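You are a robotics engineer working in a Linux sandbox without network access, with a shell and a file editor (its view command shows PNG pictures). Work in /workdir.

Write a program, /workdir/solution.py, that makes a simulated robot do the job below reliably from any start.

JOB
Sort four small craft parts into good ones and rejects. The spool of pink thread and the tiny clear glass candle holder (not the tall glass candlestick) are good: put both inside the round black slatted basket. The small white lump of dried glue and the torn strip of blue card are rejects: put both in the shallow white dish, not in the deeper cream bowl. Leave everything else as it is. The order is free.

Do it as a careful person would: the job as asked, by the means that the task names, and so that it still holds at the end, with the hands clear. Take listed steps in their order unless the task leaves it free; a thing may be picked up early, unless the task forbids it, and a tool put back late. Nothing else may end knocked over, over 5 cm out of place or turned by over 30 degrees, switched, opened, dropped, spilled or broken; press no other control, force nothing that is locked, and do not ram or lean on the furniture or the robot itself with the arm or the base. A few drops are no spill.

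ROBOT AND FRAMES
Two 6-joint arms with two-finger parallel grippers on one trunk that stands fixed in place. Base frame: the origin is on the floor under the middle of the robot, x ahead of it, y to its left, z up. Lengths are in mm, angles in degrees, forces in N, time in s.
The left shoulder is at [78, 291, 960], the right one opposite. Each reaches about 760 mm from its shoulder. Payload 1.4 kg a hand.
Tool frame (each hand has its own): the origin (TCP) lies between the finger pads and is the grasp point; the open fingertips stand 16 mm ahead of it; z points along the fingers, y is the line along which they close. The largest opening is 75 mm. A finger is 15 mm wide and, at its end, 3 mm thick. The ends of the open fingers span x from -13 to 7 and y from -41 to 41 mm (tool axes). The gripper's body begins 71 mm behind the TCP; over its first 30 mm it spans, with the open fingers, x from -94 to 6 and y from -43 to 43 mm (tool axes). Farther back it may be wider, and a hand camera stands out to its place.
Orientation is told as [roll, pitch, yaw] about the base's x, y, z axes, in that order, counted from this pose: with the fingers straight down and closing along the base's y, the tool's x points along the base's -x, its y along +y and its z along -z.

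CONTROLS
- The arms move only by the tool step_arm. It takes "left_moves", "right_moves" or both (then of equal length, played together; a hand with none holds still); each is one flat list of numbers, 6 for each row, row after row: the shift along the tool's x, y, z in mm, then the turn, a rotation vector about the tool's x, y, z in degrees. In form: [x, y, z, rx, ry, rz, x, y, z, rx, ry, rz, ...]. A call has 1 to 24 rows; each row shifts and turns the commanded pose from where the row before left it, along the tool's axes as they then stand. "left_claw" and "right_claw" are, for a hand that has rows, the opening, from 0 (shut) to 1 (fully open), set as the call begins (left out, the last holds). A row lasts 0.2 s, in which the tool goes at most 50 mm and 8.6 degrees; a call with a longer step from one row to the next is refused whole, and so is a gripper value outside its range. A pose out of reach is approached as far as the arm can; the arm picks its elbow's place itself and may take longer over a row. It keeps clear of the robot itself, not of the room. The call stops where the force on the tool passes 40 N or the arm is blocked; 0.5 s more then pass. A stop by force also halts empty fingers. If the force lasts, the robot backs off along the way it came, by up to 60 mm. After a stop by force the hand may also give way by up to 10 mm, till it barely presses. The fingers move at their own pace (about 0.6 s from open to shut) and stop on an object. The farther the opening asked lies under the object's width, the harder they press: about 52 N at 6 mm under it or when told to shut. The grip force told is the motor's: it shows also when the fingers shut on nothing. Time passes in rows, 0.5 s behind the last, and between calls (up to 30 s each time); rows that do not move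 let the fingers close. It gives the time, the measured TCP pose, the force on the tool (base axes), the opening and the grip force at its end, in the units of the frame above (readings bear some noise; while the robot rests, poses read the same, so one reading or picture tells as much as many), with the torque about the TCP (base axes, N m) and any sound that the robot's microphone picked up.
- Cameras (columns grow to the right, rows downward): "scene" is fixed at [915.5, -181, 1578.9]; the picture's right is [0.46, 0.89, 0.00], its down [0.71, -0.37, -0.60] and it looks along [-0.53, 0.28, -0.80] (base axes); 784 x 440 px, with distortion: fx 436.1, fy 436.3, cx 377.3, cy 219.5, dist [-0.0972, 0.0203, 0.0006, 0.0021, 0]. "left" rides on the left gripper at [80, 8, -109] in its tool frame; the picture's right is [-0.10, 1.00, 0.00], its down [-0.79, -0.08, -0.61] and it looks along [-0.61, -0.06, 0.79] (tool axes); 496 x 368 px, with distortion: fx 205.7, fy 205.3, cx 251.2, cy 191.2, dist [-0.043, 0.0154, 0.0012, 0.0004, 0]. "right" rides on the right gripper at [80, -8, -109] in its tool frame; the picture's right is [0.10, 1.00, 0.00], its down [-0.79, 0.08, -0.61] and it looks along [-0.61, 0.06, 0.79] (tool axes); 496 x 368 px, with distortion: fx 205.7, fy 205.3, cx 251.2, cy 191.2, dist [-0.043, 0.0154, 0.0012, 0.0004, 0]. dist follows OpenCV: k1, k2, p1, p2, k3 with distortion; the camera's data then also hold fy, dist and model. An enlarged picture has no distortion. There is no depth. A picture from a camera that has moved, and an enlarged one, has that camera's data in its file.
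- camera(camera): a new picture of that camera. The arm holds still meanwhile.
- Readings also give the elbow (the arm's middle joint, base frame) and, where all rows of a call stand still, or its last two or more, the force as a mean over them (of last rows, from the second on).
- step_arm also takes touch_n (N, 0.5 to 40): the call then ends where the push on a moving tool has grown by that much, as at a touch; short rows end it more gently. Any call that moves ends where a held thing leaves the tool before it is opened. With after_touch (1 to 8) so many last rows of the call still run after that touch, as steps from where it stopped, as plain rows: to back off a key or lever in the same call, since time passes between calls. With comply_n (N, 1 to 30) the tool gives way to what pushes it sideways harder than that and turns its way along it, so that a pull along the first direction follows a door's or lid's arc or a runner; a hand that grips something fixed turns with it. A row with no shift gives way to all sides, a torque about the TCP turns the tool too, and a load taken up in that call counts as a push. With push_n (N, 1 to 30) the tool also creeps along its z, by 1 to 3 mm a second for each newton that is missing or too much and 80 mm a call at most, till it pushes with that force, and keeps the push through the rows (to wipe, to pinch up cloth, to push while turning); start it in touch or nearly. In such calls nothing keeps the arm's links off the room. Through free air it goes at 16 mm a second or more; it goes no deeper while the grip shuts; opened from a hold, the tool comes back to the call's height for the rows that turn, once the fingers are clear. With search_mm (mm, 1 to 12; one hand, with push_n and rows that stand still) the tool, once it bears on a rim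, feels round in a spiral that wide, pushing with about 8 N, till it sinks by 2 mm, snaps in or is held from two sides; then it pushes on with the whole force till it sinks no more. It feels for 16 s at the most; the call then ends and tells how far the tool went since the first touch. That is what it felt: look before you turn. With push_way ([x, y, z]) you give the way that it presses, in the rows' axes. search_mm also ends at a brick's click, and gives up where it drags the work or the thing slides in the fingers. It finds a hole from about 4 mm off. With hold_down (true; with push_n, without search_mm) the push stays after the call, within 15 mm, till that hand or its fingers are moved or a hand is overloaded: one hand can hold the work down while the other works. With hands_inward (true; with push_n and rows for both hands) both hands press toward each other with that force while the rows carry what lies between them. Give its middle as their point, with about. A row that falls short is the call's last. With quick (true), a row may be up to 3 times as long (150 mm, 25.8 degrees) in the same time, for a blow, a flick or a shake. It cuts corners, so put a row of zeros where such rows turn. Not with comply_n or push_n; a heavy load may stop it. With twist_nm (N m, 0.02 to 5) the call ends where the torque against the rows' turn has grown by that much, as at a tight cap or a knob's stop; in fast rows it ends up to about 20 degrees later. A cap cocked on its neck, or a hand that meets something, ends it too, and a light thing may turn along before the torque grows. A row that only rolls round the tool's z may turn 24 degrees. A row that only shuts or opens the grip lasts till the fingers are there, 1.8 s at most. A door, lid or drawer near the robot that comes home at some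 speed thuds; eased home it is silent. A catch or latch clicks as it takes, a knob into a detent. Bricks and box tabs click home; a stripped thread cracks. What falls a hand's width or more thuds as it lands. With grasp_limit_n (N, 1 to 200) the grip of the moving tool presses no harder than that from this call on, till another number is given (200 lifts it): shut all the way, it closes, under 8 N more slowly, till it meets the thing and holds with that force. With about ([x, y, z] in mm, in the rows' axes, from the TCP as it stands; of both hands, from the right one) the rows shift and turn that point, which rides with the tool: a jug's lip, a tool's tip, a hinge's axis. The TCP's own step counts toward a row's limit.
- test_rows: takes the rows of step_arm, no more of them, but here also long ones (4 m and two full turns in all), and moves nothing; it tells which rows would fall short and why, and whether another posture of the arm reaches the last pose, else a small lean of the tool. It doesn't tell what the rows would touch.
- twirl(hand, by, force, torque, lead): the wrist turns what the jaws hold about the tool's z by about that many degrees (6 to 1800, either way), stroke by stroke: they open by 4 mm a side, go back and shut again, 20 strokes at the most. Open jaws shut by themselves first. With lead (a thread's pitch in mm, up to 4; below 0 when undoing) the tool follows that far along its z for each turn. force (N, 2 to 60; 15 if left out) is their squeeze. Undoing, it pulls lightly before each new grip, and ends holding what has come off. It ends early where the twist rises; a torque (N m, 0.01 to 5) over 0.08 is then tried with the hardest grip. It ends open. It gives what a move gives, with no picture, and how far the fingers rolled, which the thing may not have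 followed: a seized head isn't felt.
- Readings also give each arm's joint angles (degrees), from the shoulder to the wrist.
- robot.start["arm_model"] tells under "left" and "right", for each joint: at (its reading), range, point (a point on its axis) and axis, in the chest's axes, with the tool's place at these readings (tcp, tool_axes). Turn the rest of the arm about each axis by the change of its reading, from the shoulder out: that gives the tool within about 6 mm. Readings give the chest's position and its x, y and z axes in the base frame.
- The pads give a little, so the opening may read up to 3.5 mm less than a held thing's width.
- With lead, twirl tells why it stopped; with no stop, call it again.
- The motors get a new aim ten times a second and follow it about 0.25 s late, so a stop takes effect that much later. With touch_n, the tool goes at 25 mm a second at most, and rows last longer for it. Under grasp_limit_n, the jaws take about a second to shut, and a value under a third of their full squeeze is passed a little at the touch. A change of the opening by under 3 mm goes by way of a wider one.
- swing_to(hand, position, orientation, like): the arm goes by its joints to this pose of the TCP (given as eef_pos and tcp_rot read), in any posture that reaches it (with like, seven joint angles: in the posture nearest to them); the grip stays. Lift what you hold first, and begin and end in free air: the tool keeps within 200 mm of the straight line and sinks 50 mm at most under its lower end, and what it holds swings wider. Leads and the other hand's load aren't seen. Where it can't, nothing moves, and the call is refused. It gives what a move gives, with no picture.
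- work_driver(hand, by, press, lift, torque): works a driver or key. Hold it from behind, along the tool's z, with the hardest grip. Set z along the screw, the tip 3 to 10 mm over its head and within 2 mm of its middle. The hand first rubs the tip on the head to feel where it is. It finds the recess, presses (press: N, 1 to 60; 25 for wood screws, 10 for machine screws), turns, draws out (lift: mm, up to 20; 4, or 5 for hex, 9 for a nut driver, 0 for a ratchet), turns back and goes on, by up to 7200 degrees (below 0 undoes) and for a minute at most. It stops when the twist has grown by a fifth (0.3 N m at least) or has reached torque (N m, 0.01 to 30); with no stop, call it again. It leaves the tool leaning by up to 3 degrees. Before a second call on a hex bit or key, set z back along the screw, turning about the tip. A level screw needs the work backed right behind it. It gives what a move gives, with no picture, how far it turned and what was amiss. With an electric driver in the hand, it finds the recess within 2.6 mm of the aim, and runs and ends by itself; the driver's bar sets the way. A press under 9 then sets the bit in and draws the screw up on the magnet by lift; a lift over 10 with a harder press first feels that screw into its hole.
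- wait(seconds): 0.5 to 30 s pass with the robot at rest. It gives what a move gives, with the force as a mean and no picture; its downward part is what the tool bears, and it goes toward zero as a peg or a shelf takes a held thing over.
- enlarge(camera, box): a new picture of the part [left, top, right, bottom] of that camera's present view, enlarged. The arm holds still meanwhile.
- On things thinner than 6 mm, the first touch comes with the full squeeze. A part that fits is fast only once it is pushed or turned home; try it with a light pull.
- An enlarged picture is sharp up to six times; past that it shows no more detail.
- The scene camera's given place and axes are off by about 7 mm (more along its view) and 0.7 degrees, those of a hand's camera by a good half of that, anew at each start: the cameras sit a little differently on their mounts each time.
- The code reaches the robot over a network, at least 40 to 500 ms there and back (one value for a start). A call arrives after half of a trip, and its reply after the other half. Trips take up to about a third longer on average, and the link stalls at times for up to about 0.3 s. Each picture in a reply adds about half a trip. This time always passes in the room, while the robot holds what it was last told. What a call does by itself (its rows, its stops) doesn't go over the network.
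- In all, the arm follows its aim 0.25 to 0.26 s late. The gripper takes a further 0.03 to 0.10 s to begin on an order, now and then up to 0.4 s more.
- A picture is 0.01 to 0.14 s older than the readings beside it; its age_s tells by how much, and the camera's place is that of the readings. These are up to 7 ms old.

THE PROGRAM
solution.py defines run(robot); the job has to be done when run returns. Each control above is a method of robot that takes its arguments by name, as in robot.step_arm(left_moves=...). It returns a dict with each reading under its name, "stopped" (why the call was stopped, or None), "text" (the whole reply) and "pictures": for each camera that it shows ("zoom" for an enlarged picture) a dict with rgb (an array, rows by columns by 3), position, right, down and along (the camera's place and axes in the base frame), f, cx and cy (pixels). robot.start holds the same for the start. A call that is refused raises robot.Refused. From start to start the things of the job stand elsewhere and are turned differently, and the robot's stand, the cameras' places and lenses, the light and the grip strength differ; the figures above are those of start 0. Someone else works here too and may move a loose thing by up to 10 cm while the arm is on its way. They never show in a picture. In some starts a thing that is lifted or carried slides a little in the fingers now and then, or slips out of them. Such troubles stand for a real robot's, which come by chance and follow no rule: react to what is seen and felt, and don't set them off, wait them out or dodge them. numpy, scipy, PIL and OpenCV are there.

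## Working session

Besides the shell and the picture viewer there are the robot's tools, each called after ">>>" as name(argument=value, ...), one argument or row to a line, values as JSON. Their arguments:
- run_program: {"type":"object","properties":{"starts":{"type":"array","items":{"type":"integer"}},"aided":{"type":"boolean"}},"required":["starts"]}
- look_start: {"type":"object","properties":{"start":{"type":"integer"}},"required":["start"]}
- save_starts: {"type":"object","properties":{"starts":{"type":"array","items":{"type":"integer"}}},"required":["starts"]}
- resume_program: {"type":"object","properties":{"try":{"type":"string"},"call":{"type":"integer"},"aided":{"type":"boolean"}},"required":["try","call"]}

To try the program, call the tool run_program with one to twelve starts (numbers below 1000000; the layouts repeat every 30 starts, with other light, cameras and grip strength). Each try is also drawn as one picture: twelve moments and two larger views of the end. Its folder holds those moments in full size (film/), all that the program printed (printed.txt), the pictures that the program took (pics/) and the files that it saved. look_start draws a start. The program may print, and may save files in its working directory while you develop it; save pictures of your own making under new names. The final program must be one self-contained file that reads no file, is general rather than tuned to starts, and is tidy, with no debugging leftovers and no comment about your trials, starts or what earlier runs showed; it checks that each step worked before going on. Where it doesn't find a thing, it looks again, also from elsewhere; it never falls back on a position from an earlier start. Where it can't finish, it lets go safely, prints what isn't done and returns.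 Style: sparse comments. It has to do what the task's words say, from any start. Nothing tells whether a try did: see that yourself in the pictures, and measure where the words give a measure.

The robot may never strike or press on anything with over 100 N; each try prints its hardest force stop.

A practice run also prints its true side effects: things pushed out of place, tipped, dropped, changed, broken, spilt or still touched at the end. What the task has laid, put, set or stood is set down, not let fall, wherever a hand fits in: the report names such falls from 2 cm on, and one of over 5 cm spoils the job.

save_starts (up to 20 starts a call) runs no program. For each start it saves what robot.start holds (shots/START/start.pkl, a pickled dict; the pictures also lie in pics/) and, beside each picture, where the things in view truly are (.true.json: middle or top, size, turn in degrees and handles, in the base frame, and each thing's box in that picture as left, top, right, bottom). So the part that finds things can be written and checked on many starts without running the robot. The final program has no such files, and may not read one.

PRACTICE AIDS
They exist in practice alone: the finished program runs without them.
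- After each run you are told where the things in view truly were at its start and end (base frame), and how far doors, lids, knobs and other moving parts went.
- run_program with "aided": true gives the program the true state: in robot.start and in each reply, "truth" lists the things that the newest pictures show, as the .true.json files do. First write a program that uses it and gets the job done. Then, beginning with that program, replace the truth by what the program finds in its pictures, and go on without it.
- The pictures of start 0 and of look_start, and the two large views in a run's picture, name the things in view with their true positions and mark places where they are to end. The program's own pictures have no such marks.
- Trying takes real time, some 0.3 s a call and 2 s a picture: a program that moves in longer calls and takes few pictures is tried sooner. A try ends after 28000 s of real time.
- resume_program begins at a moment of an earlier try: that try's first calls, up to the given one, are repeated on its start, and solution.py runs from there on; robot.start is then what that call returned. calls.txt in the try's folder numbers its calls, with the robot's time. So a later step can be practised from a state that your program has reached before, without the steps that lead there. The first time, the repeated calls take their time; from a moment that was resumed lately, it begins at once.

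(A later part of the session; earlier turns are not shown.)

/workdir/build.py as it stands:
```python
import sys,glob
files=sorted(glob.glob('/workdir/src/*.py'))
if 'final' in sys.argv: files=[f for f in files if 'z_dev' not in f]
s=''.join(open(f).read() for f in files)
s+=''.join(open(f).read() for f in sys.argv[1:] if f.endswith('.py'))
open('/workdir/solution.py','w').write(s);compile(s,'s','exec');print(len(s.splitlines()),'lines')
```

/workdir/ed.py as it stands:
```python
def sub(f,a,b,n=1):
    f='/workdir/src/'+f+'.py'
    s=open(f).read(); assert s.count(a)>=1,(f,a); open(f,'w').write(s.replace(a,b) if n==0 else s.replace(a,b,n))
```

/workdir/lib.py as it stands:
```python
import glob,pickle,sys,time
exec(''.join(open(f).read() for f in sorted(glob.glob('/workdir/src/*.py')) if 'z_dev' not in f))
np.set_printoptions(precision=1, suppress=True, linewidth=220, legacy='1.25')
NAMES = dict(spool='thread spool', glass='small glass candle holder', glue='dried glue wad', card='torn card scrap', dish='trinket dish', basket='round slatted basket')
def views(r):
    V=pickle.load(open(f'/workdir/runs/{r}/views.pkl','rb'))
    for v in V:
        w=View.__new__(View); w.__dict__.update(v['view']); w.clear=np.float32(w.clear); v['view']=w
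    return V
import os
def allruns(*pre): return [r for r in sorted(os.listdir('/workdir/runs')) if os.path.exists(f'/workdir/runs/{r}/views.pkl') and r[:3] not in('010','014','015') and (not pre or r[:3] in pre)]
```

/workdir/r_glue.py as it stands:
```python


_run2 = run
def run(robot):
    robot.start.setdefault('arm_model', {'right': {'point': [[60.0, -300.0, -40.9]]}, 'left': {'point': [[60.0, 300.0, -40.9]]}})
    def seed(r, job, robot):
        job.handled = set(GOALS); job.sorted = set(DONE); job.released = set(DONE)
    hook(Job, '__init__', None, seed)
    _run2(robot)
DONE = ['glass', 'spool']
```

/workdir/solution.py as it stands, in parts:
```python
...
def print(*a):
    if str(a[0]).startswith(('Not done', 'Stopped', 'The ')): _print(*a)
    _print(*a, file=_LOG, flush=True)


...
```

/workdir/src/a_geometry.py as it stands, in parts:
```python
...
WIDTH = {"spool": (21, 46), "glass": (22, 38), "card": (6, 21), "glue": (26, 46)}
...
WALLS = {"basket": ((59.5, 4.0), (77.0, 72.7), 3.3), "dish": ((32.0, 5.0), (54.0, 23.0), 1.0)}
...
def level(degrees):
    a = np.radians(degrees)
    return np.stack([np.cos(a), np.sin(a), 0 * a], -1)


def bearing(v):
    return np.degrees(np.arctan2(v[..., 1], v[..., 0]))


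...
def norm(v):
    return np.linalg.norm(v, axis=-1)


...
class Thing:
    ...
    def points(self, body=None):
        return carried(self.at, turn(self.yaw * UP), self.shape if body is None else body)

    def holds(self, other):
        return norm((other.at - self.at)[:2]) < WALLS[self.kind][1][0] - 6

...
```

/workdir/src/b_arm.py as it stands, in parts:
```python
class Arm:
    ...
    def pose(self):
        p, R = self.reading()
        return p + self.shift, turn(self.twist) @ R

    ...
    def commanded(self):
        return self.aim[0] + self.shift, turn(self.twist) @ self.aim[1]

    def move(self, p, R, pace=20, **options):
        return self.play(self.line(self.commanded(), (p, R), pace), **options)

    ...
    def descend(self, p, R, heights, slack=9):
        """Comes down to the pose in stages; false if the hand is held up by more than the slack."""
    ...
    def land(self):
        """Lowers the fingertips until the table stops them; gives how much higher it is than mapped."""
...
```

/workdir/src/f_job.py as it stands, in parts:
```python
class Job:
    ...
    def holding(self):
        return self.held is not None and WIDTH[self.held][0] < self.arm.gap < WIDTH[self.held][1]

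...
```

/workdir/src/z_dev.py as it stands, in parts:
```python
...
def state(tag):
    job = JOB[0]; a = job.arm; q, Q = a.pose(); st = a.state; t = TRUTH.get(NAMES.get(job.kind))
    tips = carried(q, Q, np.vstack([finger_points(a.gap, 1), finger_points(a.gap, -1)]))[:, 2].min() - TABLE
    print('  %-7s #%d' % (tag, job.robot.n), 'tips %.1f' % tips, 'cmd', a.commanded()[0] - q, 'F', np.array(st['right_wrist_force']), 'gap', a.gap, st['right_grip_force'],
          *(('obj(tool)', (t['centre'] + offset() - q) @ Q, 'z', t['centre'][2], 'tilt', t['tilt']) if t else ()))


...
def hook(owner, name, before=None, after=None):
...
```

View /workdir/o.png

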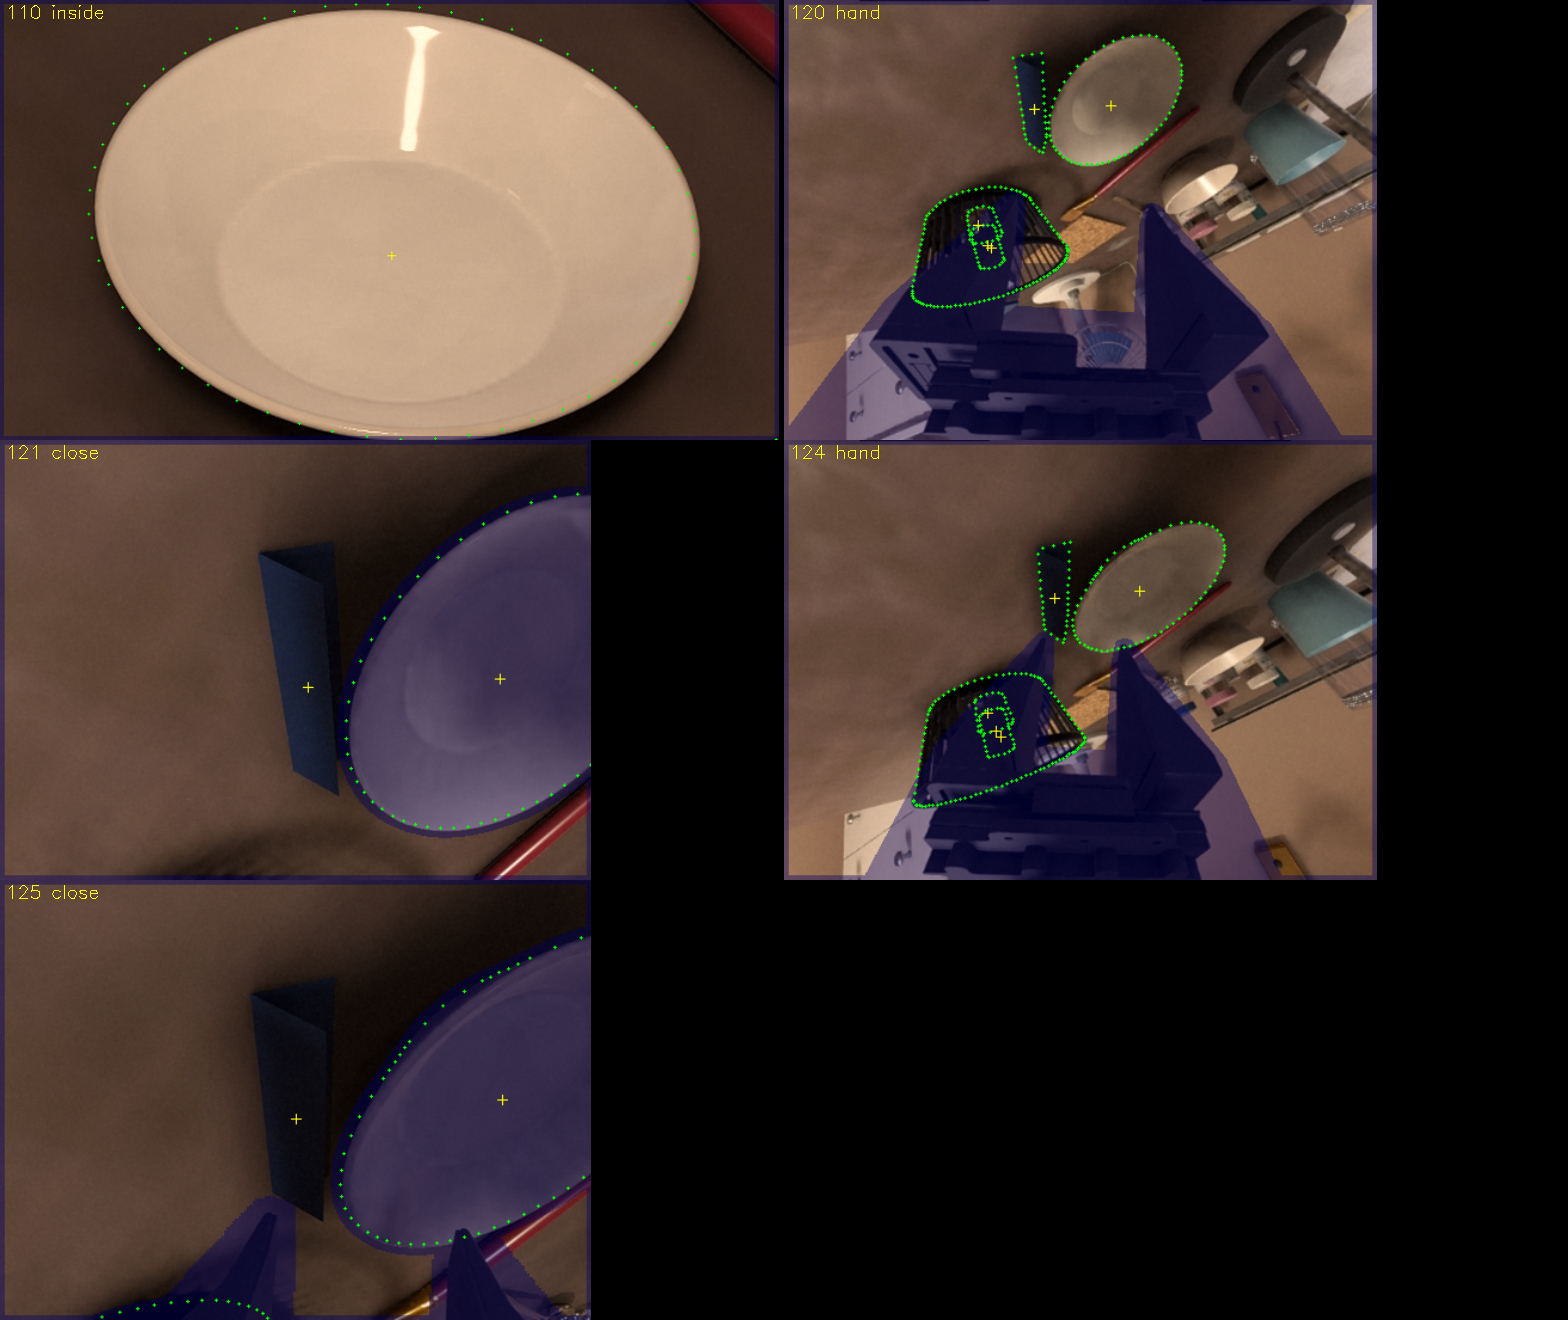

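```bash
cd /workdir && awk '/PICK card/{n++} n==8' runs/041_start477/dev.txt | grep -v "NUDGE\|sight\|look" | cut -c1-180 | head -24; grep -v NUDGE runs/041_start477/dev.txt | awk '/PICK card/{n++} n==5' | grep "landed\|down\|shut\|picked" | cut -c1-180
```

```text
PICK card 591.5 card 0.88 at [574. -21.] yaw 6 err [-2.2  0.6] eyaw 0
  plan tilt 20 yaw -14 roll -34 gap 32 r 584 skew -12
  spot card 0.90 at [577. -20.] yaw 6 err [0.5 2. ] eyaw 0 (close 0.90)
  plan tilt 18 yaw -16 roll -40 gap 32 r 587 skew -17
  spot card 0.85 at [575. -20.] yaw 6 err [-1.8  1.3] eyaw 0 (close 0.85)
  plan tilt 18 yaw -16 roll -40 gap 32 r 585 skew -17
  landed  #364 tips -1.1 cmd [ -1.2  -0.4 -10.4] F [-8.9 -5.4  3.2] gap 32.5 0.1 obj(tool) [-13.2   2.8  19.9] z 754.0 tilt 117
  down    #365 tips -0.6 cmd [ -3.6  -2.3 -10.8] F [-0.5 -0.6  2.6] gap 23.5 0.1 obj(tool) [-11.    0.3  19.6] z 754.0 tilt 117
  shut    #366 tips 0.4 cmd [ -5.7  -3.1 -11.8] F [5.4 4.6 3. ] gap 15.1 2.7 obj(tool) [-9.1  2.2 19.9] z 754.0 tilt 118
  landed  #368 tips -0.4 cmd [ -5.2  -1.2 -15.1] F [4.1 3.8 4.5] gap 23.2 0.2 obj(tool) [-10.1   5.5  19.6] z 754.0 tilt 117
  down    #368 tips -0.4 cmd [ -5.2  -1.2 -15.1] F [4.1 3.8 4.5] gap 23.2 0.2 obj(tool) [-10.1   5.5  19.6] z 754.0 tilt 117
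  shut    #369 tips 0.3 cmd [ -6.4  -3.6 -15.7] F [1.4 0.4 4.8] gap 14.5 2.6 obj(tool) [-9.2  2.7 19.9] z 754.0 tilt 119
  landed  #371 tips -0.5 cmd [ -6.   -2.9 -18.9] F [-3.2 -1.9  4.7] gap 23.2 0.1 obj(tool) [-9.7  3.5 19.3] z 754.0 tilt 117
  down    #371 tips -0.5 cmd [ -6.   -2.9 -18.9] F [-3.2 -1.9  4.7] gap 23.2 0.1 obj(tool) [-9.7  3.5 19.3] z 754.0 tilt 117
  shut    #372 tips -0.4 cmd [ -7.1  -4.8 -19.1] F [2.4 1.1 4.3] gap 17.7 2.8 obj(tool) [-9.9  1.5 19.7] z 754.0 tilt 117
  MOVED torn card scrap [575.0, -10.0, 790.0] [579.0, 6.0, 754.0] call 375
  ! failed #377 tips 86.9 cmd [ 0.8  1.  10.3] F [-1.9 -1.2 -1.6] gap 75.1 0.0 obj(tool) [ 26.2  15.7 102.1] z 754.0 tilt 117
! not inside card none
SURVEY ['card']
OVER [518.7  21.4 750. ]
  landed  #251 tips 0.0 cmd [ -8.   -3.1 -26.5] F [-1.3 -1.8  5.8] gap 41.8 0.0 obj(tool) [ 4.5 -3.5 19.5] z 754.0 tilt 117
  landed  #257 tips 4.6 cmd [ -9.8  -4.5 -22.1] F [-4.  -2.5  2.6] gap 22.9 0.3 obj(tool) [ 8.1 -5.2 19.1] z 754.0 tilt 117
  down    #257 tips 4.6 cmd [ -9.8  -4.5 -22.1] F [-4.  -2.5  2.6] gap 22.9 0.3 obj(tool) [ 8.1 -5.2 19.1] z 754.0 tilt 117
  shut    #258 tips 5.9 cmd [ -9.9  -5.  -23. ] F [4.3 1.4 2. ] gap 19.7 4.7 obj(tool) [ 8.8 -4.5 20. ] z 754.0 tilt 117
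  picked  #260 tips 23.1 cmd [-0.9 -0.1 -1. ] F [-1.7 -1.2  0. ] gap 13.6 5.2 obj(tool) [12.5 -6.  37.5] z 754.0 tilt 117
```

```bash
cd /workdir && python3 - <<'EOF'
from ed import sub
sub('e_plan', '''[0, 14] if part.kind == "card"''', '''[0, 14, 24] if part.kind == "card"''')
sub('b_arm', '''        self.aim = self.reading()

    def reading''', '''        self.aim, self.dropped = self.reading(), False

    def reading''')
sub('b_arm', '''        ended = bool(self.state["stopped"])''', '''        self.dropped |= "left the tool" in self.state["text"]
        ended = bool(self.state["stopped"])''')
sub('f_job', '''    def holding(self):
        return self.held is not None and WIDTH[self.held][0] < self.arm.gap < WIDTH[self.held][1]
''', '''    def holding(self):
        if self.held is None:
            return False
        # A card that lay on its side rolls when lifted and then hangs by one flap, between shut fingers.
        by_flap = self.held == "card" and self.load is not None and not self.arm.dropped
        return (by_flap or WIDTH[self.held][0] < self.arm.gap) and self.arm.gap < WIDTH[self.held][1]
''')
sub('f_job', '''    def straddle(self, kind, p, R):
''', '''    def draw_out(self, part, play):
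        """Slides the part out from under the rims of the containers; `play` is its room between the fingers."""
        for container in (self.things[kind] for kind in WALLS):
            short = WALLS[container.kind][1][0] + 6 - norm((part.points() - container.at)[:, :2]).min()
            if short > 0 and not container.holds(part):
                p, R = self.arm.commanded()
                away = level(bearing(part.at - container.at))
                self.arm.move(p + (short + 10 + play) * away, R, pace=3)
                part.at += (short + 10) * away

    def straddle(self, kind, p, R):
''')
sub('f_job', '''            arm.descend(p + slide, R, (8, 1))
            arm.land()
''', '''            arm.descend(p + slide, R, (8, 1))
            arm.land()
        self.draw_out(self.things[kind], (arm.gap - WIDTH[kind][1]) / 2)
''')
sub('f_job', '''        self.held = kind

''', '''        self.held, arm.dropped = kind, False

''')
sub('f_job', '''            if self.holding():
                p, R = self.source = arm.pose()
''', '''            if self.holding():
                self.draw_out(self.things[kind], 0)
                p, R = self.source = arm.pose()
''')
sub('z_dev', '''hook(Job, 'put_back',''', '''hook(Job, 'draw_out', lambda job, part, play: setattr(job, 'n1', job.robot.n), lambda r, job, part, play: job.robot.n > job.n1 and state('! drawn'))
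hook(Job, 'put_back',''')
EOF
sed -i 's/job.released = set(DONE)/job.released = {}/' r_glue.py; python3 build.py r_glue.py; sed -n 100,111p runs/041_start477/calls.txt | tr '\n' ';'
```

```text
1416 lines
100 174.3 s step_arm;101 178.3 s step_arm;102 179.1 s step_arm;103 180.6 s step_arm;104 182.7 s step_arm;105 184.3 s step_arm;106 188.6 s step_arm;107 194.0 s step_arm;108 195.6 s step_arm;109 195.8 s camera;110 196.5 s enlarge;111 196.8 s camera;
```

>>> resume_program(
  try="041_start477",
  call=108,
  aided=true,
)

```text
start 477: the program ran to its end; ended at 469 s after 156 calls; force stops 0; side effects: none; picture: runs/042_start477/film.png
truly, at the start (base frame, mm): thread spool middle [649.0, -148.0, 771.0], turned 67.0 degrees; round slatted basket middle [730.0, -69.0, 788.0], turned -45.0 degrees; small glass candle holder middle [440.0, -96.0, 764.0], turned 57.0 degrees; dried glue wad middle [408.0, 5.0, 756.0], turned -69.0 degrees; trinket dish middle [590.0, 60.0, 762.0], turned 32.0 degrees; torn card scrap middle [506.0, -123.0, 759.0], turned -42.0 degrees; ring light middle [585.0, 251.0, 955.0], turned -45.0 degrees; eraser middle [624.0, -231.0, 756.0], turned -45.0 degrees; ring light key middle [563.0, 239.0, 772.0], slid to -0.0 (shut 0.0, open 2.0)
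truly, at the end (base frame, mm): thread spool middle [743.0, -72.0, 775.0], turned 52.0 degrees; round slatted basket middle [726.0, -67.0, 788.0], turned -47.0 degrees; small glass candle holder middle [703.0, -71.0, 768.0], turned 61.0 degrees; dried glue wad middle [583.0, 44.0, 764.0], turned -24.0 degrees; trinket dish middle [583.0, 62.0, 762.0], turned 40.0 degrees; torn card scrap middle [583.0, 75.0, 767.0], turned 3.0 degrees; glue dish middle [211.0, 684.0, 763.0], turned -26.0 degrees; glued vase middle [325.0, 578.0, 802.0], turned -45.0 degrees; silver glitter jar lid middle [203.0, 799.0, 866.0], turned -45.0 degrees; flat glue brush middle [57.0, 774.0, 756.0], turned -53.0 degrees; shallow plastic tub middle [344.0, 598.0, 777.0], turned -28.0 degrees; silver glitter jar middle [203.0, 799.0, 811.0], turned -45.0 degrees; glue bottle lid middle [130.0, 858.0, 861.0], turned 105.0 degrees; plastic offcut middle [129.0, 815.0, 751.0], turned -38.0 degrees; glue bottle middle [130.0, 858.0, 807.0], turned 105.0 degrees; tall glass candlestick middle [296.0, 825.0, 852.0], turned -35.0 degrees
truly, parts that move: ring light key slides from 0 (shut) to 2 (open) mm: -0 at the start, -0 to -0 on the way, -0 at the end
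```

```bash
cd /workdir && awk '/PICK card/{n++} /PICK glue/{exit} n>=1' runs/042_start477/dev.txt | grep -v "sight\|look\|steer" | cut -c1-170 | head -50
```

```text
PICK card 220.1 card 0.92 at [584. -10.] yaw 2 err [-0.9  0.2] eyaw 0
  plan tilt 32 yaw 11 roll -30 gap 42 r 599 skew 0
  spot card 0.87 at [585.  -7.] yaw 2 err [-0.1  2.1] eyaw 0 (close 0.87)
  plan tilt 33 yaw 11 roll -30 gap 42 r 600 skew 0
  spot card 0.86 at [584.  -7.] yaw 2 err [-0.8  2.7] eyaw 0 (close 0.86)
  plan tilt 33 yaw 11 roll -30 gap 42 r 600 skew 0
  landed  #22 tips 0.7 cmd [ -3.2  -1.5 -14.5] F [-8.1 -4.3  3. ] gap 41.8 0.0 obj(tool) [ 4.7 -7.8 21.3] z 754.0 tilt 117
  ! drawn #23 tips 1.8 cmd [ -5.5 -22.7 -16.2] F [7.1 6.4 0.4] gap 41.5 0.1 obj(tool) [ 8.  -1.1 26.2] z 754.0 tilt 117
  MOVED trinket dish [590.0, 60.0, 762.0] [587.0, 49.0, 769.0] call 24
  MOVED torn card scrap [588.0, 0.0, 754.0] [588.0, -10.0, 754.0] call 24
  down    #24 tips 3.5 cmd [ -4.3 -16.9 -13.7] F [3.9 3.6 0. ] gap 23.8 1.3 obj(tool) [ 4.4  6.8 29.2] z 754.0 tilt 117
  MOVED trinket dish [587.0, 49.0, 769.0] [586.0, 51.0, 762.0] call 25
  shut    #25 tips 6.4 cmd [ -3.4  -6.2 -11.3] F [ 0.1 -0.4  1.2] gap 0.0 0.1 obj(tool) [ 1.7 10.2 28.5] z 754.0 tilt 117
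  MOVED trinket dish [586.0, 51.0, 762.0] [585.0, 61.0, 762.0] call 26
  MOVED torn card scrap [590.0, -12.0, 754.0] [590.0, -6.0, 754.0] call 26
  ! failed #28 tips 42.5 cmd [ 2.5  0.4 11.4] F [-0.8  0.5 -2.6] gap 74.5 0.1 obj(tool) [ 17.6 -17.6  70.8] z 754.0 tilt 117
! not inside card none
SURVEY ['card']
PICK card 260.9 card 0.95 at [587. -16.] yaw -4 err [0.  0.2] eyaw 0
  plan tilt 48 yaw 6 roll -35 gap 42 r 598 skew 6
  spot card 0.93 at [585. -16.] yaw -4 err [-1.7  0.3] eyaw 0 (close 0.93)
  plan tilt 48 yaw 6 roll -36 gap 42 r 596 skew 6
  spot card 0.95 at [585. -15.] yaw -2 err [-1.1  1.1] eyaw 2 (close 0.95)
  plan tilt 47 yaw 8 roll -34 gap 42 r 597 skew 6
  landed  #52 tips 0.9 cmd [  0.1  -2.6 -11.6] F [-4.  -1.1  4.8] gap 41.5 0.1 obj(tool) [ 7.6 -9.2 21.8] z 754.0 tilt 117
  ! drawn #53 tips 1.6 cmd [ -0.8 -17.5 -12.5] F [ 4.1  3.9 -0.4] gap 41.2 0.1 obj(tool) [12.4 -3.4 24.3] z 754.0 tilt 117
  NUDGE trinket dish [ 0. -1.  0.] yaw -1.0 tilt 0 call 54
  down    #54 tips 1.5 cmd [-2.8 -5.8 -7.6] F [1.  0.8 0.8] gap 23.2 0.0 obj(tool) [14.5 10.6 25.4] z 754.0 tilt 117
  shut    #55 tips 4.5 cmd [-1.5 -3.5 -4.8] F [0.9 1.3 0.1] gap 0.0 7.6 obj(tool) [12.4 14.2 25.3] z 754.0 tilt 117
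  NUDGE trinket dish [0. 2. 0.] yaw 0.0 tilt 0 call 56
  ! failed #58 tips 40.4 cmd [ 4.6  1.1 12.2] F [ 3.4  0.4 -2.4] gap 74.5 0.0 obj(tool) [ 35.  -23.9  61.1] z 754.0 tilt 117
! not inside card none
SURVEY ['card']
PICK card 309.2 card 0.96 at [587. -16.] yaw -4 err [-0.2 -0.1] eyaw 0
  plan tilt 32 yaw 16 roll -35 gap 42 r 598 skew 0
  spot card 0.94 at [586. -15.] yaw -4 err [-0.8  0.7] eyaw 0 (close 0.94)
  plan tilt 32 yaw 16 roll -35 gap 42 r 598 skew 0
  spot card 0.90 at [586. -15.] yaw -4 err [-0.7  0.6] eyaw 0 (close 0.90)
  plan tilt 32 yaw 16 roll -35 gap 42 r 598 skew 0
  landed  #82 tips 0.2 cmd [ -1.4  -1.6 -15.4] F [-8.  -4.2  4.4] gap 41.8 0.1 obj(tool) [ 4.1 -8.1 22. ] z 754.0 tilt 117
  ! drawn #83 tips 1.1 cmd [ -1.4 -17.7 -16.8] F [9.4 5.4 1.3] gap 41.5 0.1 obj(tool) [ 7.4 -4.6 25.3] z 754.0 tilt 117
  down    #84 tips 0.8 cmd [ -2.1  -9.1 -11.4] F [-0.7  0.3  2.1] gap 22.9 0.1 obj(tool) [ 8.8  3.5 23. ] z 754.0 tilt 117
  MOVED torn card scrap [589.0, -9.0, 754.0] [590.0, -16.0, 754.0] call 85
  shut    #85 tips 2.4 cmd [ -2.6  -7.4 -10.7] F [-1.9  0.3  1.6] gap 14.2 2.2 obj(tool) [ 6.9 -0.6 20.1] z 754.0 tilt 119
  landed  #87 tips 0.3 cmd [ -2.3  -8.4 -15. ] F [1.3 1.2 4.2] gap 23.2 0.0 obj(tool) [ 6.5 -1.7 20. ] z 754.0 tilt 117
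  down    #87 tips 0.3 cmd [ -2.3  -8.4 -15. ] F [1.3 1.2 4.2] gap 23.2 0.0 obj(tool) [ 6.5 -1.7 20. ] z 754.0 tilt 117
  shut    #88 tips 1.7 cmd [ -3.3  -7.3 -14.1] F [4.  1.1 2.3] gap 14.5 2.7 obj(tool) [ 7.5 -0.2 19.4] z 754.0 tilt 118
  landed  #91 tips -0.1 cmd [ -3.7  -7.9 -22.6] F [-4.1 -1.   5.8] gap 23.2 0.1 obj(tool) [ 7.2 -0.3 20.2] z 754.0 tilt 117
  down    #91 tips -0.1 cmd [ -3.7  -7.9 -22.6] F [-4.1 -1.   5.8] gap 23.2 0.1 obj(tool) [ 7.2 -0.3 20.2] z 754.0 tilt 117
  shut    #92 tips 2.4 cmd [ -4.6  -7.8 -22.3] F [ 0.2 -0.4  4.8] gap 12.5 5.0 obj(tool) [ 6.5 -0.4 18.8] z 755.0 tilt 121
```

```bash
cd /workdir && tail -12 solution.py && ls runs | tail -4 && awk '/PICK card/{n++} /PICK glue/{exit} n>=3' runs/042_start477/dev.txt | grep -v "sight\|look" | cut -c1-170 | sed -n '18,40p'; cat > t_lean.py <<'EOF'
from lib import *
class Rb: pass
r=sys.argv[1]
for v in views(r):
    if v['tag']=='hand' and v['kind']=='card' and not v['held']:
        p,R=v['pose']; y=R[:,1]; z=R[:,2]
        print(v['call'],'p',p,'closing axis: bearing %.0f slope %.0f'%(bearing(y),np.degrees(np.arcsin(y[2]))),'finger dir bearing %.0f tilt %.0f'%(bearing(z),np.degrees(np.arccos(-z[2]))),'gap',v['gap'],{k:(t[0][:2],round(t[1])) for k,t in v['things'].items() if k in('card','dish','basket')})
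EOF
python3 t_lean.py 042_start477
```

```text
    pickle.dump(VIEWS, open('views.pkl', 'wb'))
    print('end cpu %d' % _time.process_time())


_run2 = run
def run(robot):
    robot.start.setdefault('arm_model', {'right': {'point': [[60.0, -300.0, -40.9]]}, 'left': {'point': [[60.0, 300.0, -40.9]]}})
    def seed(r, job, robot):
        job.handled = set(GOALS); job.sorted = set(DONE); job.released = {}
    hook(Job, '__init__', None, seed)
    _run2(robot)
DONE = ['glass', 'spool']
041_start477
041_start478
041_start479
042_start477
  picked  #94 tips 43.6 cmd [ 3.8 -0.7 11.9] F [ 2.   0.7 -2.1] gap 0.6 10.8 obj(tool) [ 6.3  4.4 21.9] z 793.0 tilt 176
  fall 8 [  6.5   9.4 -33.4   0.2   0. ]
  fall 8 [  6.1  10.  -30.3   0.    0. ]
    steer #98 miss [-0.1 -0.3  2.6] z 72 cmd [-1.2 -0.4 -8.5] F [4.6 1.7 1.3] room 53.5
    steer #99 miss [-0.6  0.3 -0.7] z 52 cmd [-0.6 -0.7 -7.8] F [-13.   -7.    1.3] room 35.1
    steer #101 miss [-0.2 -0.4  0.4] z 37 cmd [-0.4 -0.2 -8.2] F [4.4 2.5 0.7] room 24.8
  lowered #102 tips 20.9 cmd [-0.4 -0.2 -8.2] F [4.4 2.5 0.7] gap 0.6 11.7 obj(tool) [ 5.6  4.  17.5] z 774.0 tilt 174
  settled #102 tips 20.9 cmd [-0.4 -0.2 -8.2] F [4.4 2.5 0.7] gap 0.6 11.7 obj(tool) [ 5.6  4.  17.5] z 774.0 tilt 174
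  MOVED torn card scrap [586.0, 78.0, 774.0] [585.0, 76.0, 770.0] call 103
  inside card card 0.59 at [580.  76.] yaw 10 err [-1.8 10.3] eyaw 5
13 p [580.8 -13.  849.6] closing axis: bearing 92 slope 25 finger dir bearing 43 tilt 36 gap 74.8 {'basket': (array([722.9, -77. ]), 0), 'dish': (array([586.8,  50.9]), 0), 'card': (array([584.1,  -9.6]), 2)}
17 p [581.8 -13.4 814.1] closing axis: bearing 92 slope 25 finger dir bearing 44 tilt 35 gap 41.8 {'basket': (array([723.1, -77.2]), 0), 'dish': (array([586.5,  51.3]), 0), 'card': (array([584.7,  -7.5]), 2)}
43 p [580.6 -21.1 852.5] closing axis: bearing 92 slope 30 finger dir bearing 33 tilt 49 gap 74.5 {'basket': (array([723.3, -76.9]), 0), 'dish': (array([580.8,  50.2]), 0), 'card': (array([586.6, -16.3]), -4)}
47 p [579.9 -21.  814.4] closing axis: bearing 92 slope 30 finger dir bearing 33 tilt 49 gap 41.5 {'basket': (array([723.6, -77.2]), 0), 'dish': (array([580.3,  50.5]), 0), 'card': (array([584.8, -16. ]), -4)}
73 p [581.  -20.9 852.7] closing axis: bearing 86 slope 30 finger dir bearing 50 tilt 36 gap 74.5 {'basket': (array([723.6, -77. ]), 0), 'dish': (array([581.3,  51.7]), 0), 'card': (array([586.6, -16.3]), -4)}
77 p [582.9 -20.1 818. ] closing axis: bearing 87 slope 31 finger dir bearing 50 tilt 36 gap 41.8 {'basket': (array([723.5, -77. ]), 0), 'dish': (array([581.2,  51.8]), 0), 'card': (array([586.2, -15.5]), -4)}
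```

```bash
cd /workdir && ls && wc -l src/*.py && cat src/f_job.py
```

```text
P.pkl
__pycache__
a1.py
brief.py
build.py
c_glass_down.png
c_glass_hover.png
c_glass_zoom.png
c_glue_down.png
c_glue_hover.png
c_glue_zoom.png
calib.py
common.py
crops.py
dev.py
downpics.py
e.py
ed.py
endpics.py
exp_card.py
exp_wad.py
fing.py
fitwad.py
lay.py
lay2.py
lib.py
mont.py
o.png
o1.png
o2.png
o_glass.png
o_glue.png
pics
prof.py
r_glue.py
r_tip.py
reg.pkl
runs
shots
show.py
solution.py
solution_024.bak
solution_030.bak
solution_036.bak
src
start0
summ.py
t.py
t2.py
t_bare.py
t_card.py
t_cont.py
t_cover.py
t_cover2.py
t_end.py
t_find.py
t_fit.py
t_flip.py
t_glob.py
t_gluestat.py
t_in.py
t_in2.py
t_in3.py
t_lean.py
t_miss.py
t_ni.py
t_part.py
t_plan.py
t_reg.py
t_reg0.py
t_settle.py
t_shape.py
tiles.py
v
v1.py
v2.py
v3.py
v4.py
v5.py
v6.py
v7.py
v8.py
w_card.png
w_glass.png
w_glue.png
w_spool.png
x_slip.py
  173 src/a_geometry.py
  169 src/b_arm.py
  232 src/c_view.py
   39 src/d_find.py
  148 src/d_parts.py
  126 src/e_plan.py
  381 src/f_job.py
  138 src/z_dev.py
 1406 total


class Job:
    def __init__(self, robot):
        self.robot, self.arm = robot, Arm(robot, "right")
        self.things, self.released, self.handled, self.sorted = {}, {}, set(), set()
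        self.mounts, self.registered, self.mistaken = [], False, []
        self.failed = {kind: [] for kind in GOALS}
        self.held = self.load = self.source = None
        out, left = grid(np.arange(0, 900, 4), np.arange(-150, 900, 4))
        spots = np.column_stack([out, left, 0 * out])
        spots = spots[(norm(spots) > 250) & (np.abs(bearing(spots) - 35) < 45)]
        self.spots = spots + [*self.arm.base[:2], TABLE]

    def within(self, centre, radius):
        return self.spots[norm((self.spots - centre)[:, :2]) < radius]

    def obstacles(self, but=None):
        return [thing for thing in self.things.values() if thing is not but]

    def covering(self, p, R):
        """The convex bodies of the hand and its load at that pose."""
        gap = self.arm.gap
        bodies = [finger_points(gap, -1), finger_points(gap, 1), body_points(gap)]
        return [carried(p, R, body) for body in bodies + ([] if self.load is None else [self.load])]

    def scene(self):
        view = View(self.robot.camera(camera="scene")["pictures"]["scene"])
        return view.without([carried(*self.arm.pose(), hand_points(self.arm.gap))], 5)

    def enlarge(self, camera, view, points):
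        uv = view.project(points)
        half = min(np.max(np.ptp(uv, axis=0) / view.size), 1) * view.size / 2
        middle = np.clip((uv.min(0) + uv.max(0)) / 2, half, view.size - half)
        box = [int(v) for v in (*(middle - half), *(middle + half))]
        return view.enlarged(self.robot.enlarge(camera=camera, box=box)["pictures"]["zoom"])

    def look(self):
        """A picture of the hand camera, placed on the map by the containers; this also places the arm."""
        arm = self.arm
        p, R = arm.reading()
        view = View(self.robot.camera(camera="right")["pictures"]["right"])
        if arm.gap > FULL_GAP - 1:
            mount, match = fit_mount(view, p, R)
            if match > 0.7:
                self.mounts.append(mount)
        if self.mounts:
            view.position += R @ np.median(self.mounts, axis=0)
        view = view.without(self.covering(p, R), 3).moved(p, arm.twist, arm.shift)
        containers = [self.things[kind] for kind in WALLS if kind in self.things]
        turning, shifting, sliding = (1.5, [3.5] * 3, 1.5) if self.registered else (3, [14, 14, 6], 4)
        pivot = arm.pose()[0]
        twist, shift, slides, match = fit_containers(view, pivot, containers, [turning] * 3 + shifting + [sliding] * 4)
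        matched = [container.kind for container, share in zip(containers, match) if share > 0.75]
        if matched:
            arm.twist, arm.shift = rotvec(turn(twist) @ turn(arm.twist)), arm.shift + shift
            view = view.moved(pivot, twist, shift)
            for container, slide in zip(containers, slides):
                container.at += slide
            self.registered |= len(matched) == len(WALLS)
        self.follow(view, [kind for kind in WALLS if kind not in matched])
        return view, matched

    def follow(self, view, kinds=WALLS, slack=15):
        """Finds containers that are unknown or have been moved by more than the slack; true if there were any."""
        changed = False
        for kind in kinds:
            old = self.things.get(kind)
            spots = self.within(old.at, 130) if old else self.within(self.arm.base, REACH[kind])
            found = find_container(view, kind, spots)
            if found and not (old and norm(found.at - old.at) < slack):
                self.things[kind], changed = found, True
                for part in self.sorted & set(self.things):
                    if GOALS[part] == kind:
                        self.things[part].at += found.at - old.at
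        return changed

    def masked(self, view, kind):
        """The view without what could be taken for that part."""
        hidden = {"basket", GOALS[kind]} | self.sorted
        return view.without([thing.points() for name, thing in self.things.items() if name in hidden], 3)

    def sight(self, view, kind, spots):
        found = find_parts(self.masked(view, kind), kind, spots, kind in self.handled)
        return [part for part in found if part.score > LEAST_SCORE[kind]]

    def note(self, parts):
        for part in parts:
            if part.kind not in self.things or part.score > self.things[part.kind].score:
                self.things[part.kind] = part

    def survey(self, kinds):
        """Looks for the parts all over the table, in enlarged pictures of the scene camera."""
        whole = self.scene()
        self.follow(whole)
        area = [*self.arm.base[:2], TABLE] + np.vstack([r * level(np.arange(5, 70, 5)) for r in (330, 720)])
        low, high = (np.clip(f(whole.project(area), axis=0), 0, whole.size) for f in (np.min, np.max))
        tile = whole.size / 3.2
        counts = np.ceil((high - low - 25) / (tile - 25)).astype(int)
        for corner in zip(*grid(*(np.linspace(a, max(b, 0), n) for a, b, n in zip(low, high - tile, counts)))):
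            box = [int(v) for v in (*corner, *np.minimum(corner + tile, whole.size))]
            view = whole.enlarged(self.robot.enlarge(camera="scene", box=box)["pictures"]["zoom"])
            for kind in kinds:
                self.note(part for part in self.sight(view, kind, self.within(self.arm.base, REACH["part"]))
                          if not any(wrong.kind == kind and norm(wrong.at - part.at) < 20 for wrong in self.mistaken))

    def travel(self, p, R):
        body = hand_points(self.arm.gap) if self.load is None else np.vstack([hand_points(self.arm.gap), self.load])
        pace = 35 if self.load is None else 20
        return self.arm.play(route(self.arm, (p, R), body, self.obstacles(), pace))

    def look_over(self, target):
        heading = bearing(target - self.arm.base)
        self.travel(*self.arm.above(target - 100 * level(heading), attitude(heading, 20), 170))
        view, _ = self.look()
        for kind in set(GOALS) - set(self.things) - self.sorted:
            self.note(self.sight(view, kind, self.within(self.arm.base, REACH["part"])))
        return view

    def search(self, kind):
        """Looks for a thing from the scene camera and then from all over the table."""
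        if kind not in self.things:
            self.survey([kind] if kind in GOALS else [])
        for radius, heading in STATIONS:
            if kind not in self.things:
                self.look_over([*self.arm.base[:2], TABLE] + radius * level(heading))
        return kind in self.things

    def spot(self, kind):
        """Places the part anew by the hand camera; false if it is nowhere near."""
        view, _ = self.look()
        old = self.things.pop(kind)
        close = self.enlarge("right", view, old.points(revolve([(55, 0), (45, 40)])))
        part = match_part(self.masked(close, kind), old, kind in self.handled)
        if part.score > SHADED_SCORE[kind] and norm(part.at - old.at) < 25:
            self.note([part])
        else:
            self.mistaken.append(old)
        if part.score < LEAST_SCORE[kind] or kind not in self.things:
            self.note(self.sight(view, kind, self.within(old.at, 140)))
        if kind in self.things:
            part, dish = self.things[kind], self.things["dish"]
            part.at[2] = dish.surface(part.at) if dish.holds(part) else TABLE
        return kind in self.things

    def approach(self, kind):
        """Comes down over the part in two steps, looking for it at each; gives the pose to grip it in, or None."""
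        arm, last, low = self.arm, None, False
        for _ in range(8):
            part = self.things[kind]
            plan = plan_grasp(arm, part, self.obstacles(part), self.things[GOALS[kind]], self.failed[kind], last)
            if plan is None:
                return None
            p, R, gap = plan
            if last is None or not alike(last, (p, R)):
                self.travel(*arm.above(p, R, HIGH_LOOK))
                low = False
            elif low:
                return p, R
            else:
                arm.grip(gap)
                arm.steer(*arm.above(p, R, LOW_LOOK))
                low = True
            last = p, R
            if not self.spot(kind):
                return None

    def holding(self):
        if self.held is None:
            return False
        # A card that lay on its side rolls when lifted and then hangs by one flap, between shut fingers.
        by_flap = self.held == "card" and self.load is not None and not self.arm.dropped
        return (by_flap or WIDTH[self.held][0] < self.arm.gap) and self.arm.gap < WIDTH[self.held][1]

    def let_go(self, gap, height):
        """Opens the fingers and draws them off upward."""
        arm = self.arm
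        self.held = self.load = None
        arm.grip(gap, 3)
        arm.move(*arm.above(*arm.pose(), height), pace=10)
        arm.grip(FULL_GAP, 3)

    def draw_out(self, part, play):
        """Slides the part out from under the rims of the containers; `play` is its room between the fingers."""
        for container in (self.things[kind] for kind in WALLS):
            short = WALLS[container.kind][1][0] + 6 - norm((part.points() - container.at)[:, :2]).min()
            if short > 0 and not container.holds(part):
                p, R = self.arm.commanded()
                away = level(bearing(part.at - container.at))
                self.arm.move(p + (short + 10 + play) * away, R, pace=3)
                part.at += (short + 10) * away

    def straddle(self, kind, p, R):
        """Sets the fingertips on the table around a low part, moved along the line of sight if its height was off."""
        arm = self.arm
        line = self.things[kind].at - (p + LOW_LOOK * UP + R @ CAMERA)
        slide = line * np.clip(arm.land(), -7, 7) / line[2]
        if norm(slide[:2]) > 3.5:
            self.things[kind].at += slide
            arm.move(*arm.above(*arm.pose(), 15), pace=8)
            arm.descend(p + slide, R, (8, 1))
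            arm.land()
        self.draw_out(self.things[kind], (arm.gap - WIDTH[kind][1]) / 2)
        if arm.squeeze(WIDTH[kind][1] + 2, WIDTH[kind][1] + 3.5, SQUEEZE[kind]):
            arm.land()

    def close(self, kind):
        """Shuts the fingers. The folded card slides out of a grip on its slopes, so that one is taken again lower."""
        arm = self.arm
        arm.squeeze(0, WIDTH[kind][1], SQUEEZE[kind])
        for _ in range(2):
            if kind == "card" and 2 < arm.gap < CARD_FOOT:
                arm.grip(WIDTH[kind][1] + 2, 4)
                arm.land()
                arm.grip(0, 7)
        self.held, arm.dropped = kind, False

    def pick(self, kind):
        arm = self.arm
        pose = self.approach(kind)
        if pose and arm.descend(*pose, (18, 1)):
            self.handled.add(kind)
            self.released.pop(kind, None)
            if kind in LOW_PARTS:
                self.straddle(kind, *pose)
            self.close(kind)
            if self.holding():
                self.draw_out(self.things[kind], 0)
                p, R = self.source = arm.pose()
                self.load = (self.things.pop(kind).points() - p) @ R
                arm.move(*arm.above(p - R[:, 2] * [30, 30, 0], R, 50), pace=4)
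                arm.rest()
                if self.holding():
                    return True
        self.failed[kind].append(arm.pose()[1])
        self.let_go(OPENING[kind], 60)
        return False

    def lower(self, p, R, lift, slack):
        """Lowers the load to the pose; false if something is in the way or a container has been moved."""
        to_rim, inside = (lift - 15, lift - 35), [height for height in (48, 25, 12, 0) if height < lift - 40]
        return all(self.arm.descend(p + 1.5 * UP, R, heights, slack) and not self.follow(self.scene())
                   for heights in (to_rim, inside))

    def settle(self, goal):
        """Takes up what is left of the drop into the basket, till the load or the fingers rest lightly on it."""
        arm = self.arm
        drop = carried(*arm.pose(), self.load)[:, 2].min() - goal.surface(goal.at)
        room = clearance(carried(*arm.pose(), hand_points(arm.gap)), self.obstacles(goal))
        if goal.kind == "basket" and (depth := min(drop, room, 18)) > 4:
            p, R = arm.commanded()
            arm.move(p - depth * UP, R, pace=3)

    def hover(self, kind, gap, blocked):
        """Carries the load over its goal and looks at that; gives the pose to let go in and the height over it."""
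        arm, goal = self.arm, self.things[GOALS[kind]]

        def plan(earlier=None):
            return plan_release(arm, self.load, self.source[1], gap, goal, self.obstacles(), blocked, earlier)

        first = plan()
        if first is None:
            return None
        p, R, parameters = first
        lift = max(TABLE + WALLS[goal.kind][1][1] + 40 - carried(p, R, self.load)[:, 2].min(), 50)
        if self.travel(*arm.above(p, R, lift)):
            if goal.kind not in self.look()[1]:
                self.follow(self.scene())
            if self.things[goal.kind] is goal and (final := plan(parameters)):
                return *final[:2], lift

    def place(self, kind):
        """Sets the held part down in its goal, or else back where it came from."""
        arm = self.arm
        gap, blocked = arm.gap + 10, []
        for slack in (9, 13, 16, 19, 19, 19):
            goal, pose = self.things[GOALS[kind]], self.hover(kind, gap, blocked)
            arm.rest()
            if pose and self.holding():
                if self.lower(*pose, slack):
                    if self.holding():
                        p, R = arm.pose()
                        self.released[kind] = Thing(kind, carried(p, R, self.load).mean(0), bearing(R[:, 1]) - 90)
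                        self.settle(goal)
                    return self.let_go(gap, pose[2] + 15)
                if self.things[goal.kind] is goal:
                    blocked.append(carried(*pose[:2], self.load).mean(0))
                arm.move(*arm.above(*arm.pose(), 40), pace=10)
            if not self.holding():
                break
        self.put_back()

    def put_back(self):
        if self.load is not None and self.holding():
            self.travel(*self.arm.above(*self.source, 60))
            self.arm.descend(*self.source, (35, 18, 1))
        self.let_go(self.arm.gap + 12, 60)

    def withdraw(self):
        if norm((self.arm.pose()[0] - self.arm.base)[:2]) > 250:
            self.travel(*self.arm.tucked())
        self.arm.park()

    def inspect(self, kinds):
        """Those of the parts that are seen in their goals once the arm is out of the way."""
        self.withdraw()
        whole, seen = self.scene(), set()
        self.follow(whole, slack=0)
        for name in sorted({GOALS[kind] for kind in kinds}):
            goal = self.things[name]
            view = self.enlarge("scene", whole, goal.points())
            for kind in kinds:
                if GOALS[kind] == name and (part := find_inside(view, kind, goal)):
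                    self.things[kind] = part
                    seen.add(kind)
        return seen

    def peer(self, kind):
        """Looks into the goal from close by; true if the part is there."""
        view = self.look_over(self.things[GOALS[kind]].at)
        goal = self.things[GOALS[kind]]
        if part := find_inside(self.enlarge("right", view, goal.points()), kind, goal):
            self.things[kind] = part
        return part is not None

    def account_for(self, kind):
        """Whether a part that is nowhere on the table has got into its goal."""
        if kind not in self.released:
            return kind in self.handled and self.peer(kind)
        print(f"The {kind} was let go in the {GOALS[kind]}, but could not be made out there.")
        self.things[kind] = self.released[kind]
        return True

    def sort(self, kind):
        """Brings one part to its goal; true once it is there."""
        for _ in range(3):
            if not self.search(kind):
                return self.account_for(kind)
            if self.pick(kind):
                self.place(kind)
            self.things.pop(kind, None)
            if self.inspect([kind]) or kind in self.released and self.peer(kind):
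                return True
        return False

    def review(self):
        """Takes back as sorted whatever has got out of its goal again."""
        doubtful = self.sorted - self.inspect(self.sorted)
        if doubtful:
            earlier = {kind: self.things.pop(kind) for kind in doubtful}
            self.survey(doubtful)
            self.sorted -= doubtful & set(self.things)
            self.things = earlier | self.things

    def work(self):
        self.survey(GOALS)
        Arm(self.robot, "left").park()
        if not all(self.search(kind) for kind in WALLS):
            return
        middle = np.mean([self.things[kind].at for kind in WALLS], axis=0)
        self.look_over(middle - 60 * level(bearing(middle - self.arm.base)))
        for _ in range(3):
            for kind in GOALS:
                if kind not in self.sorted and self.sort(kind):
                    self.sorted.add(kind)
            self.review()
            if len(self.sorted) == len(GOALS):
                break


def run(robot):
    job = Job(robot)
    try:
        job.work()
    except robot.Refused as refusal:
        print(f"Stopped by a refused call: {refusal}")
        job.put_back()
    job.withdraw()
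    for kind, goal in GOALS.items():
        if kind not in job.sorted:
            print(f"Not done: the {kind} is not in the {goal}.")
```

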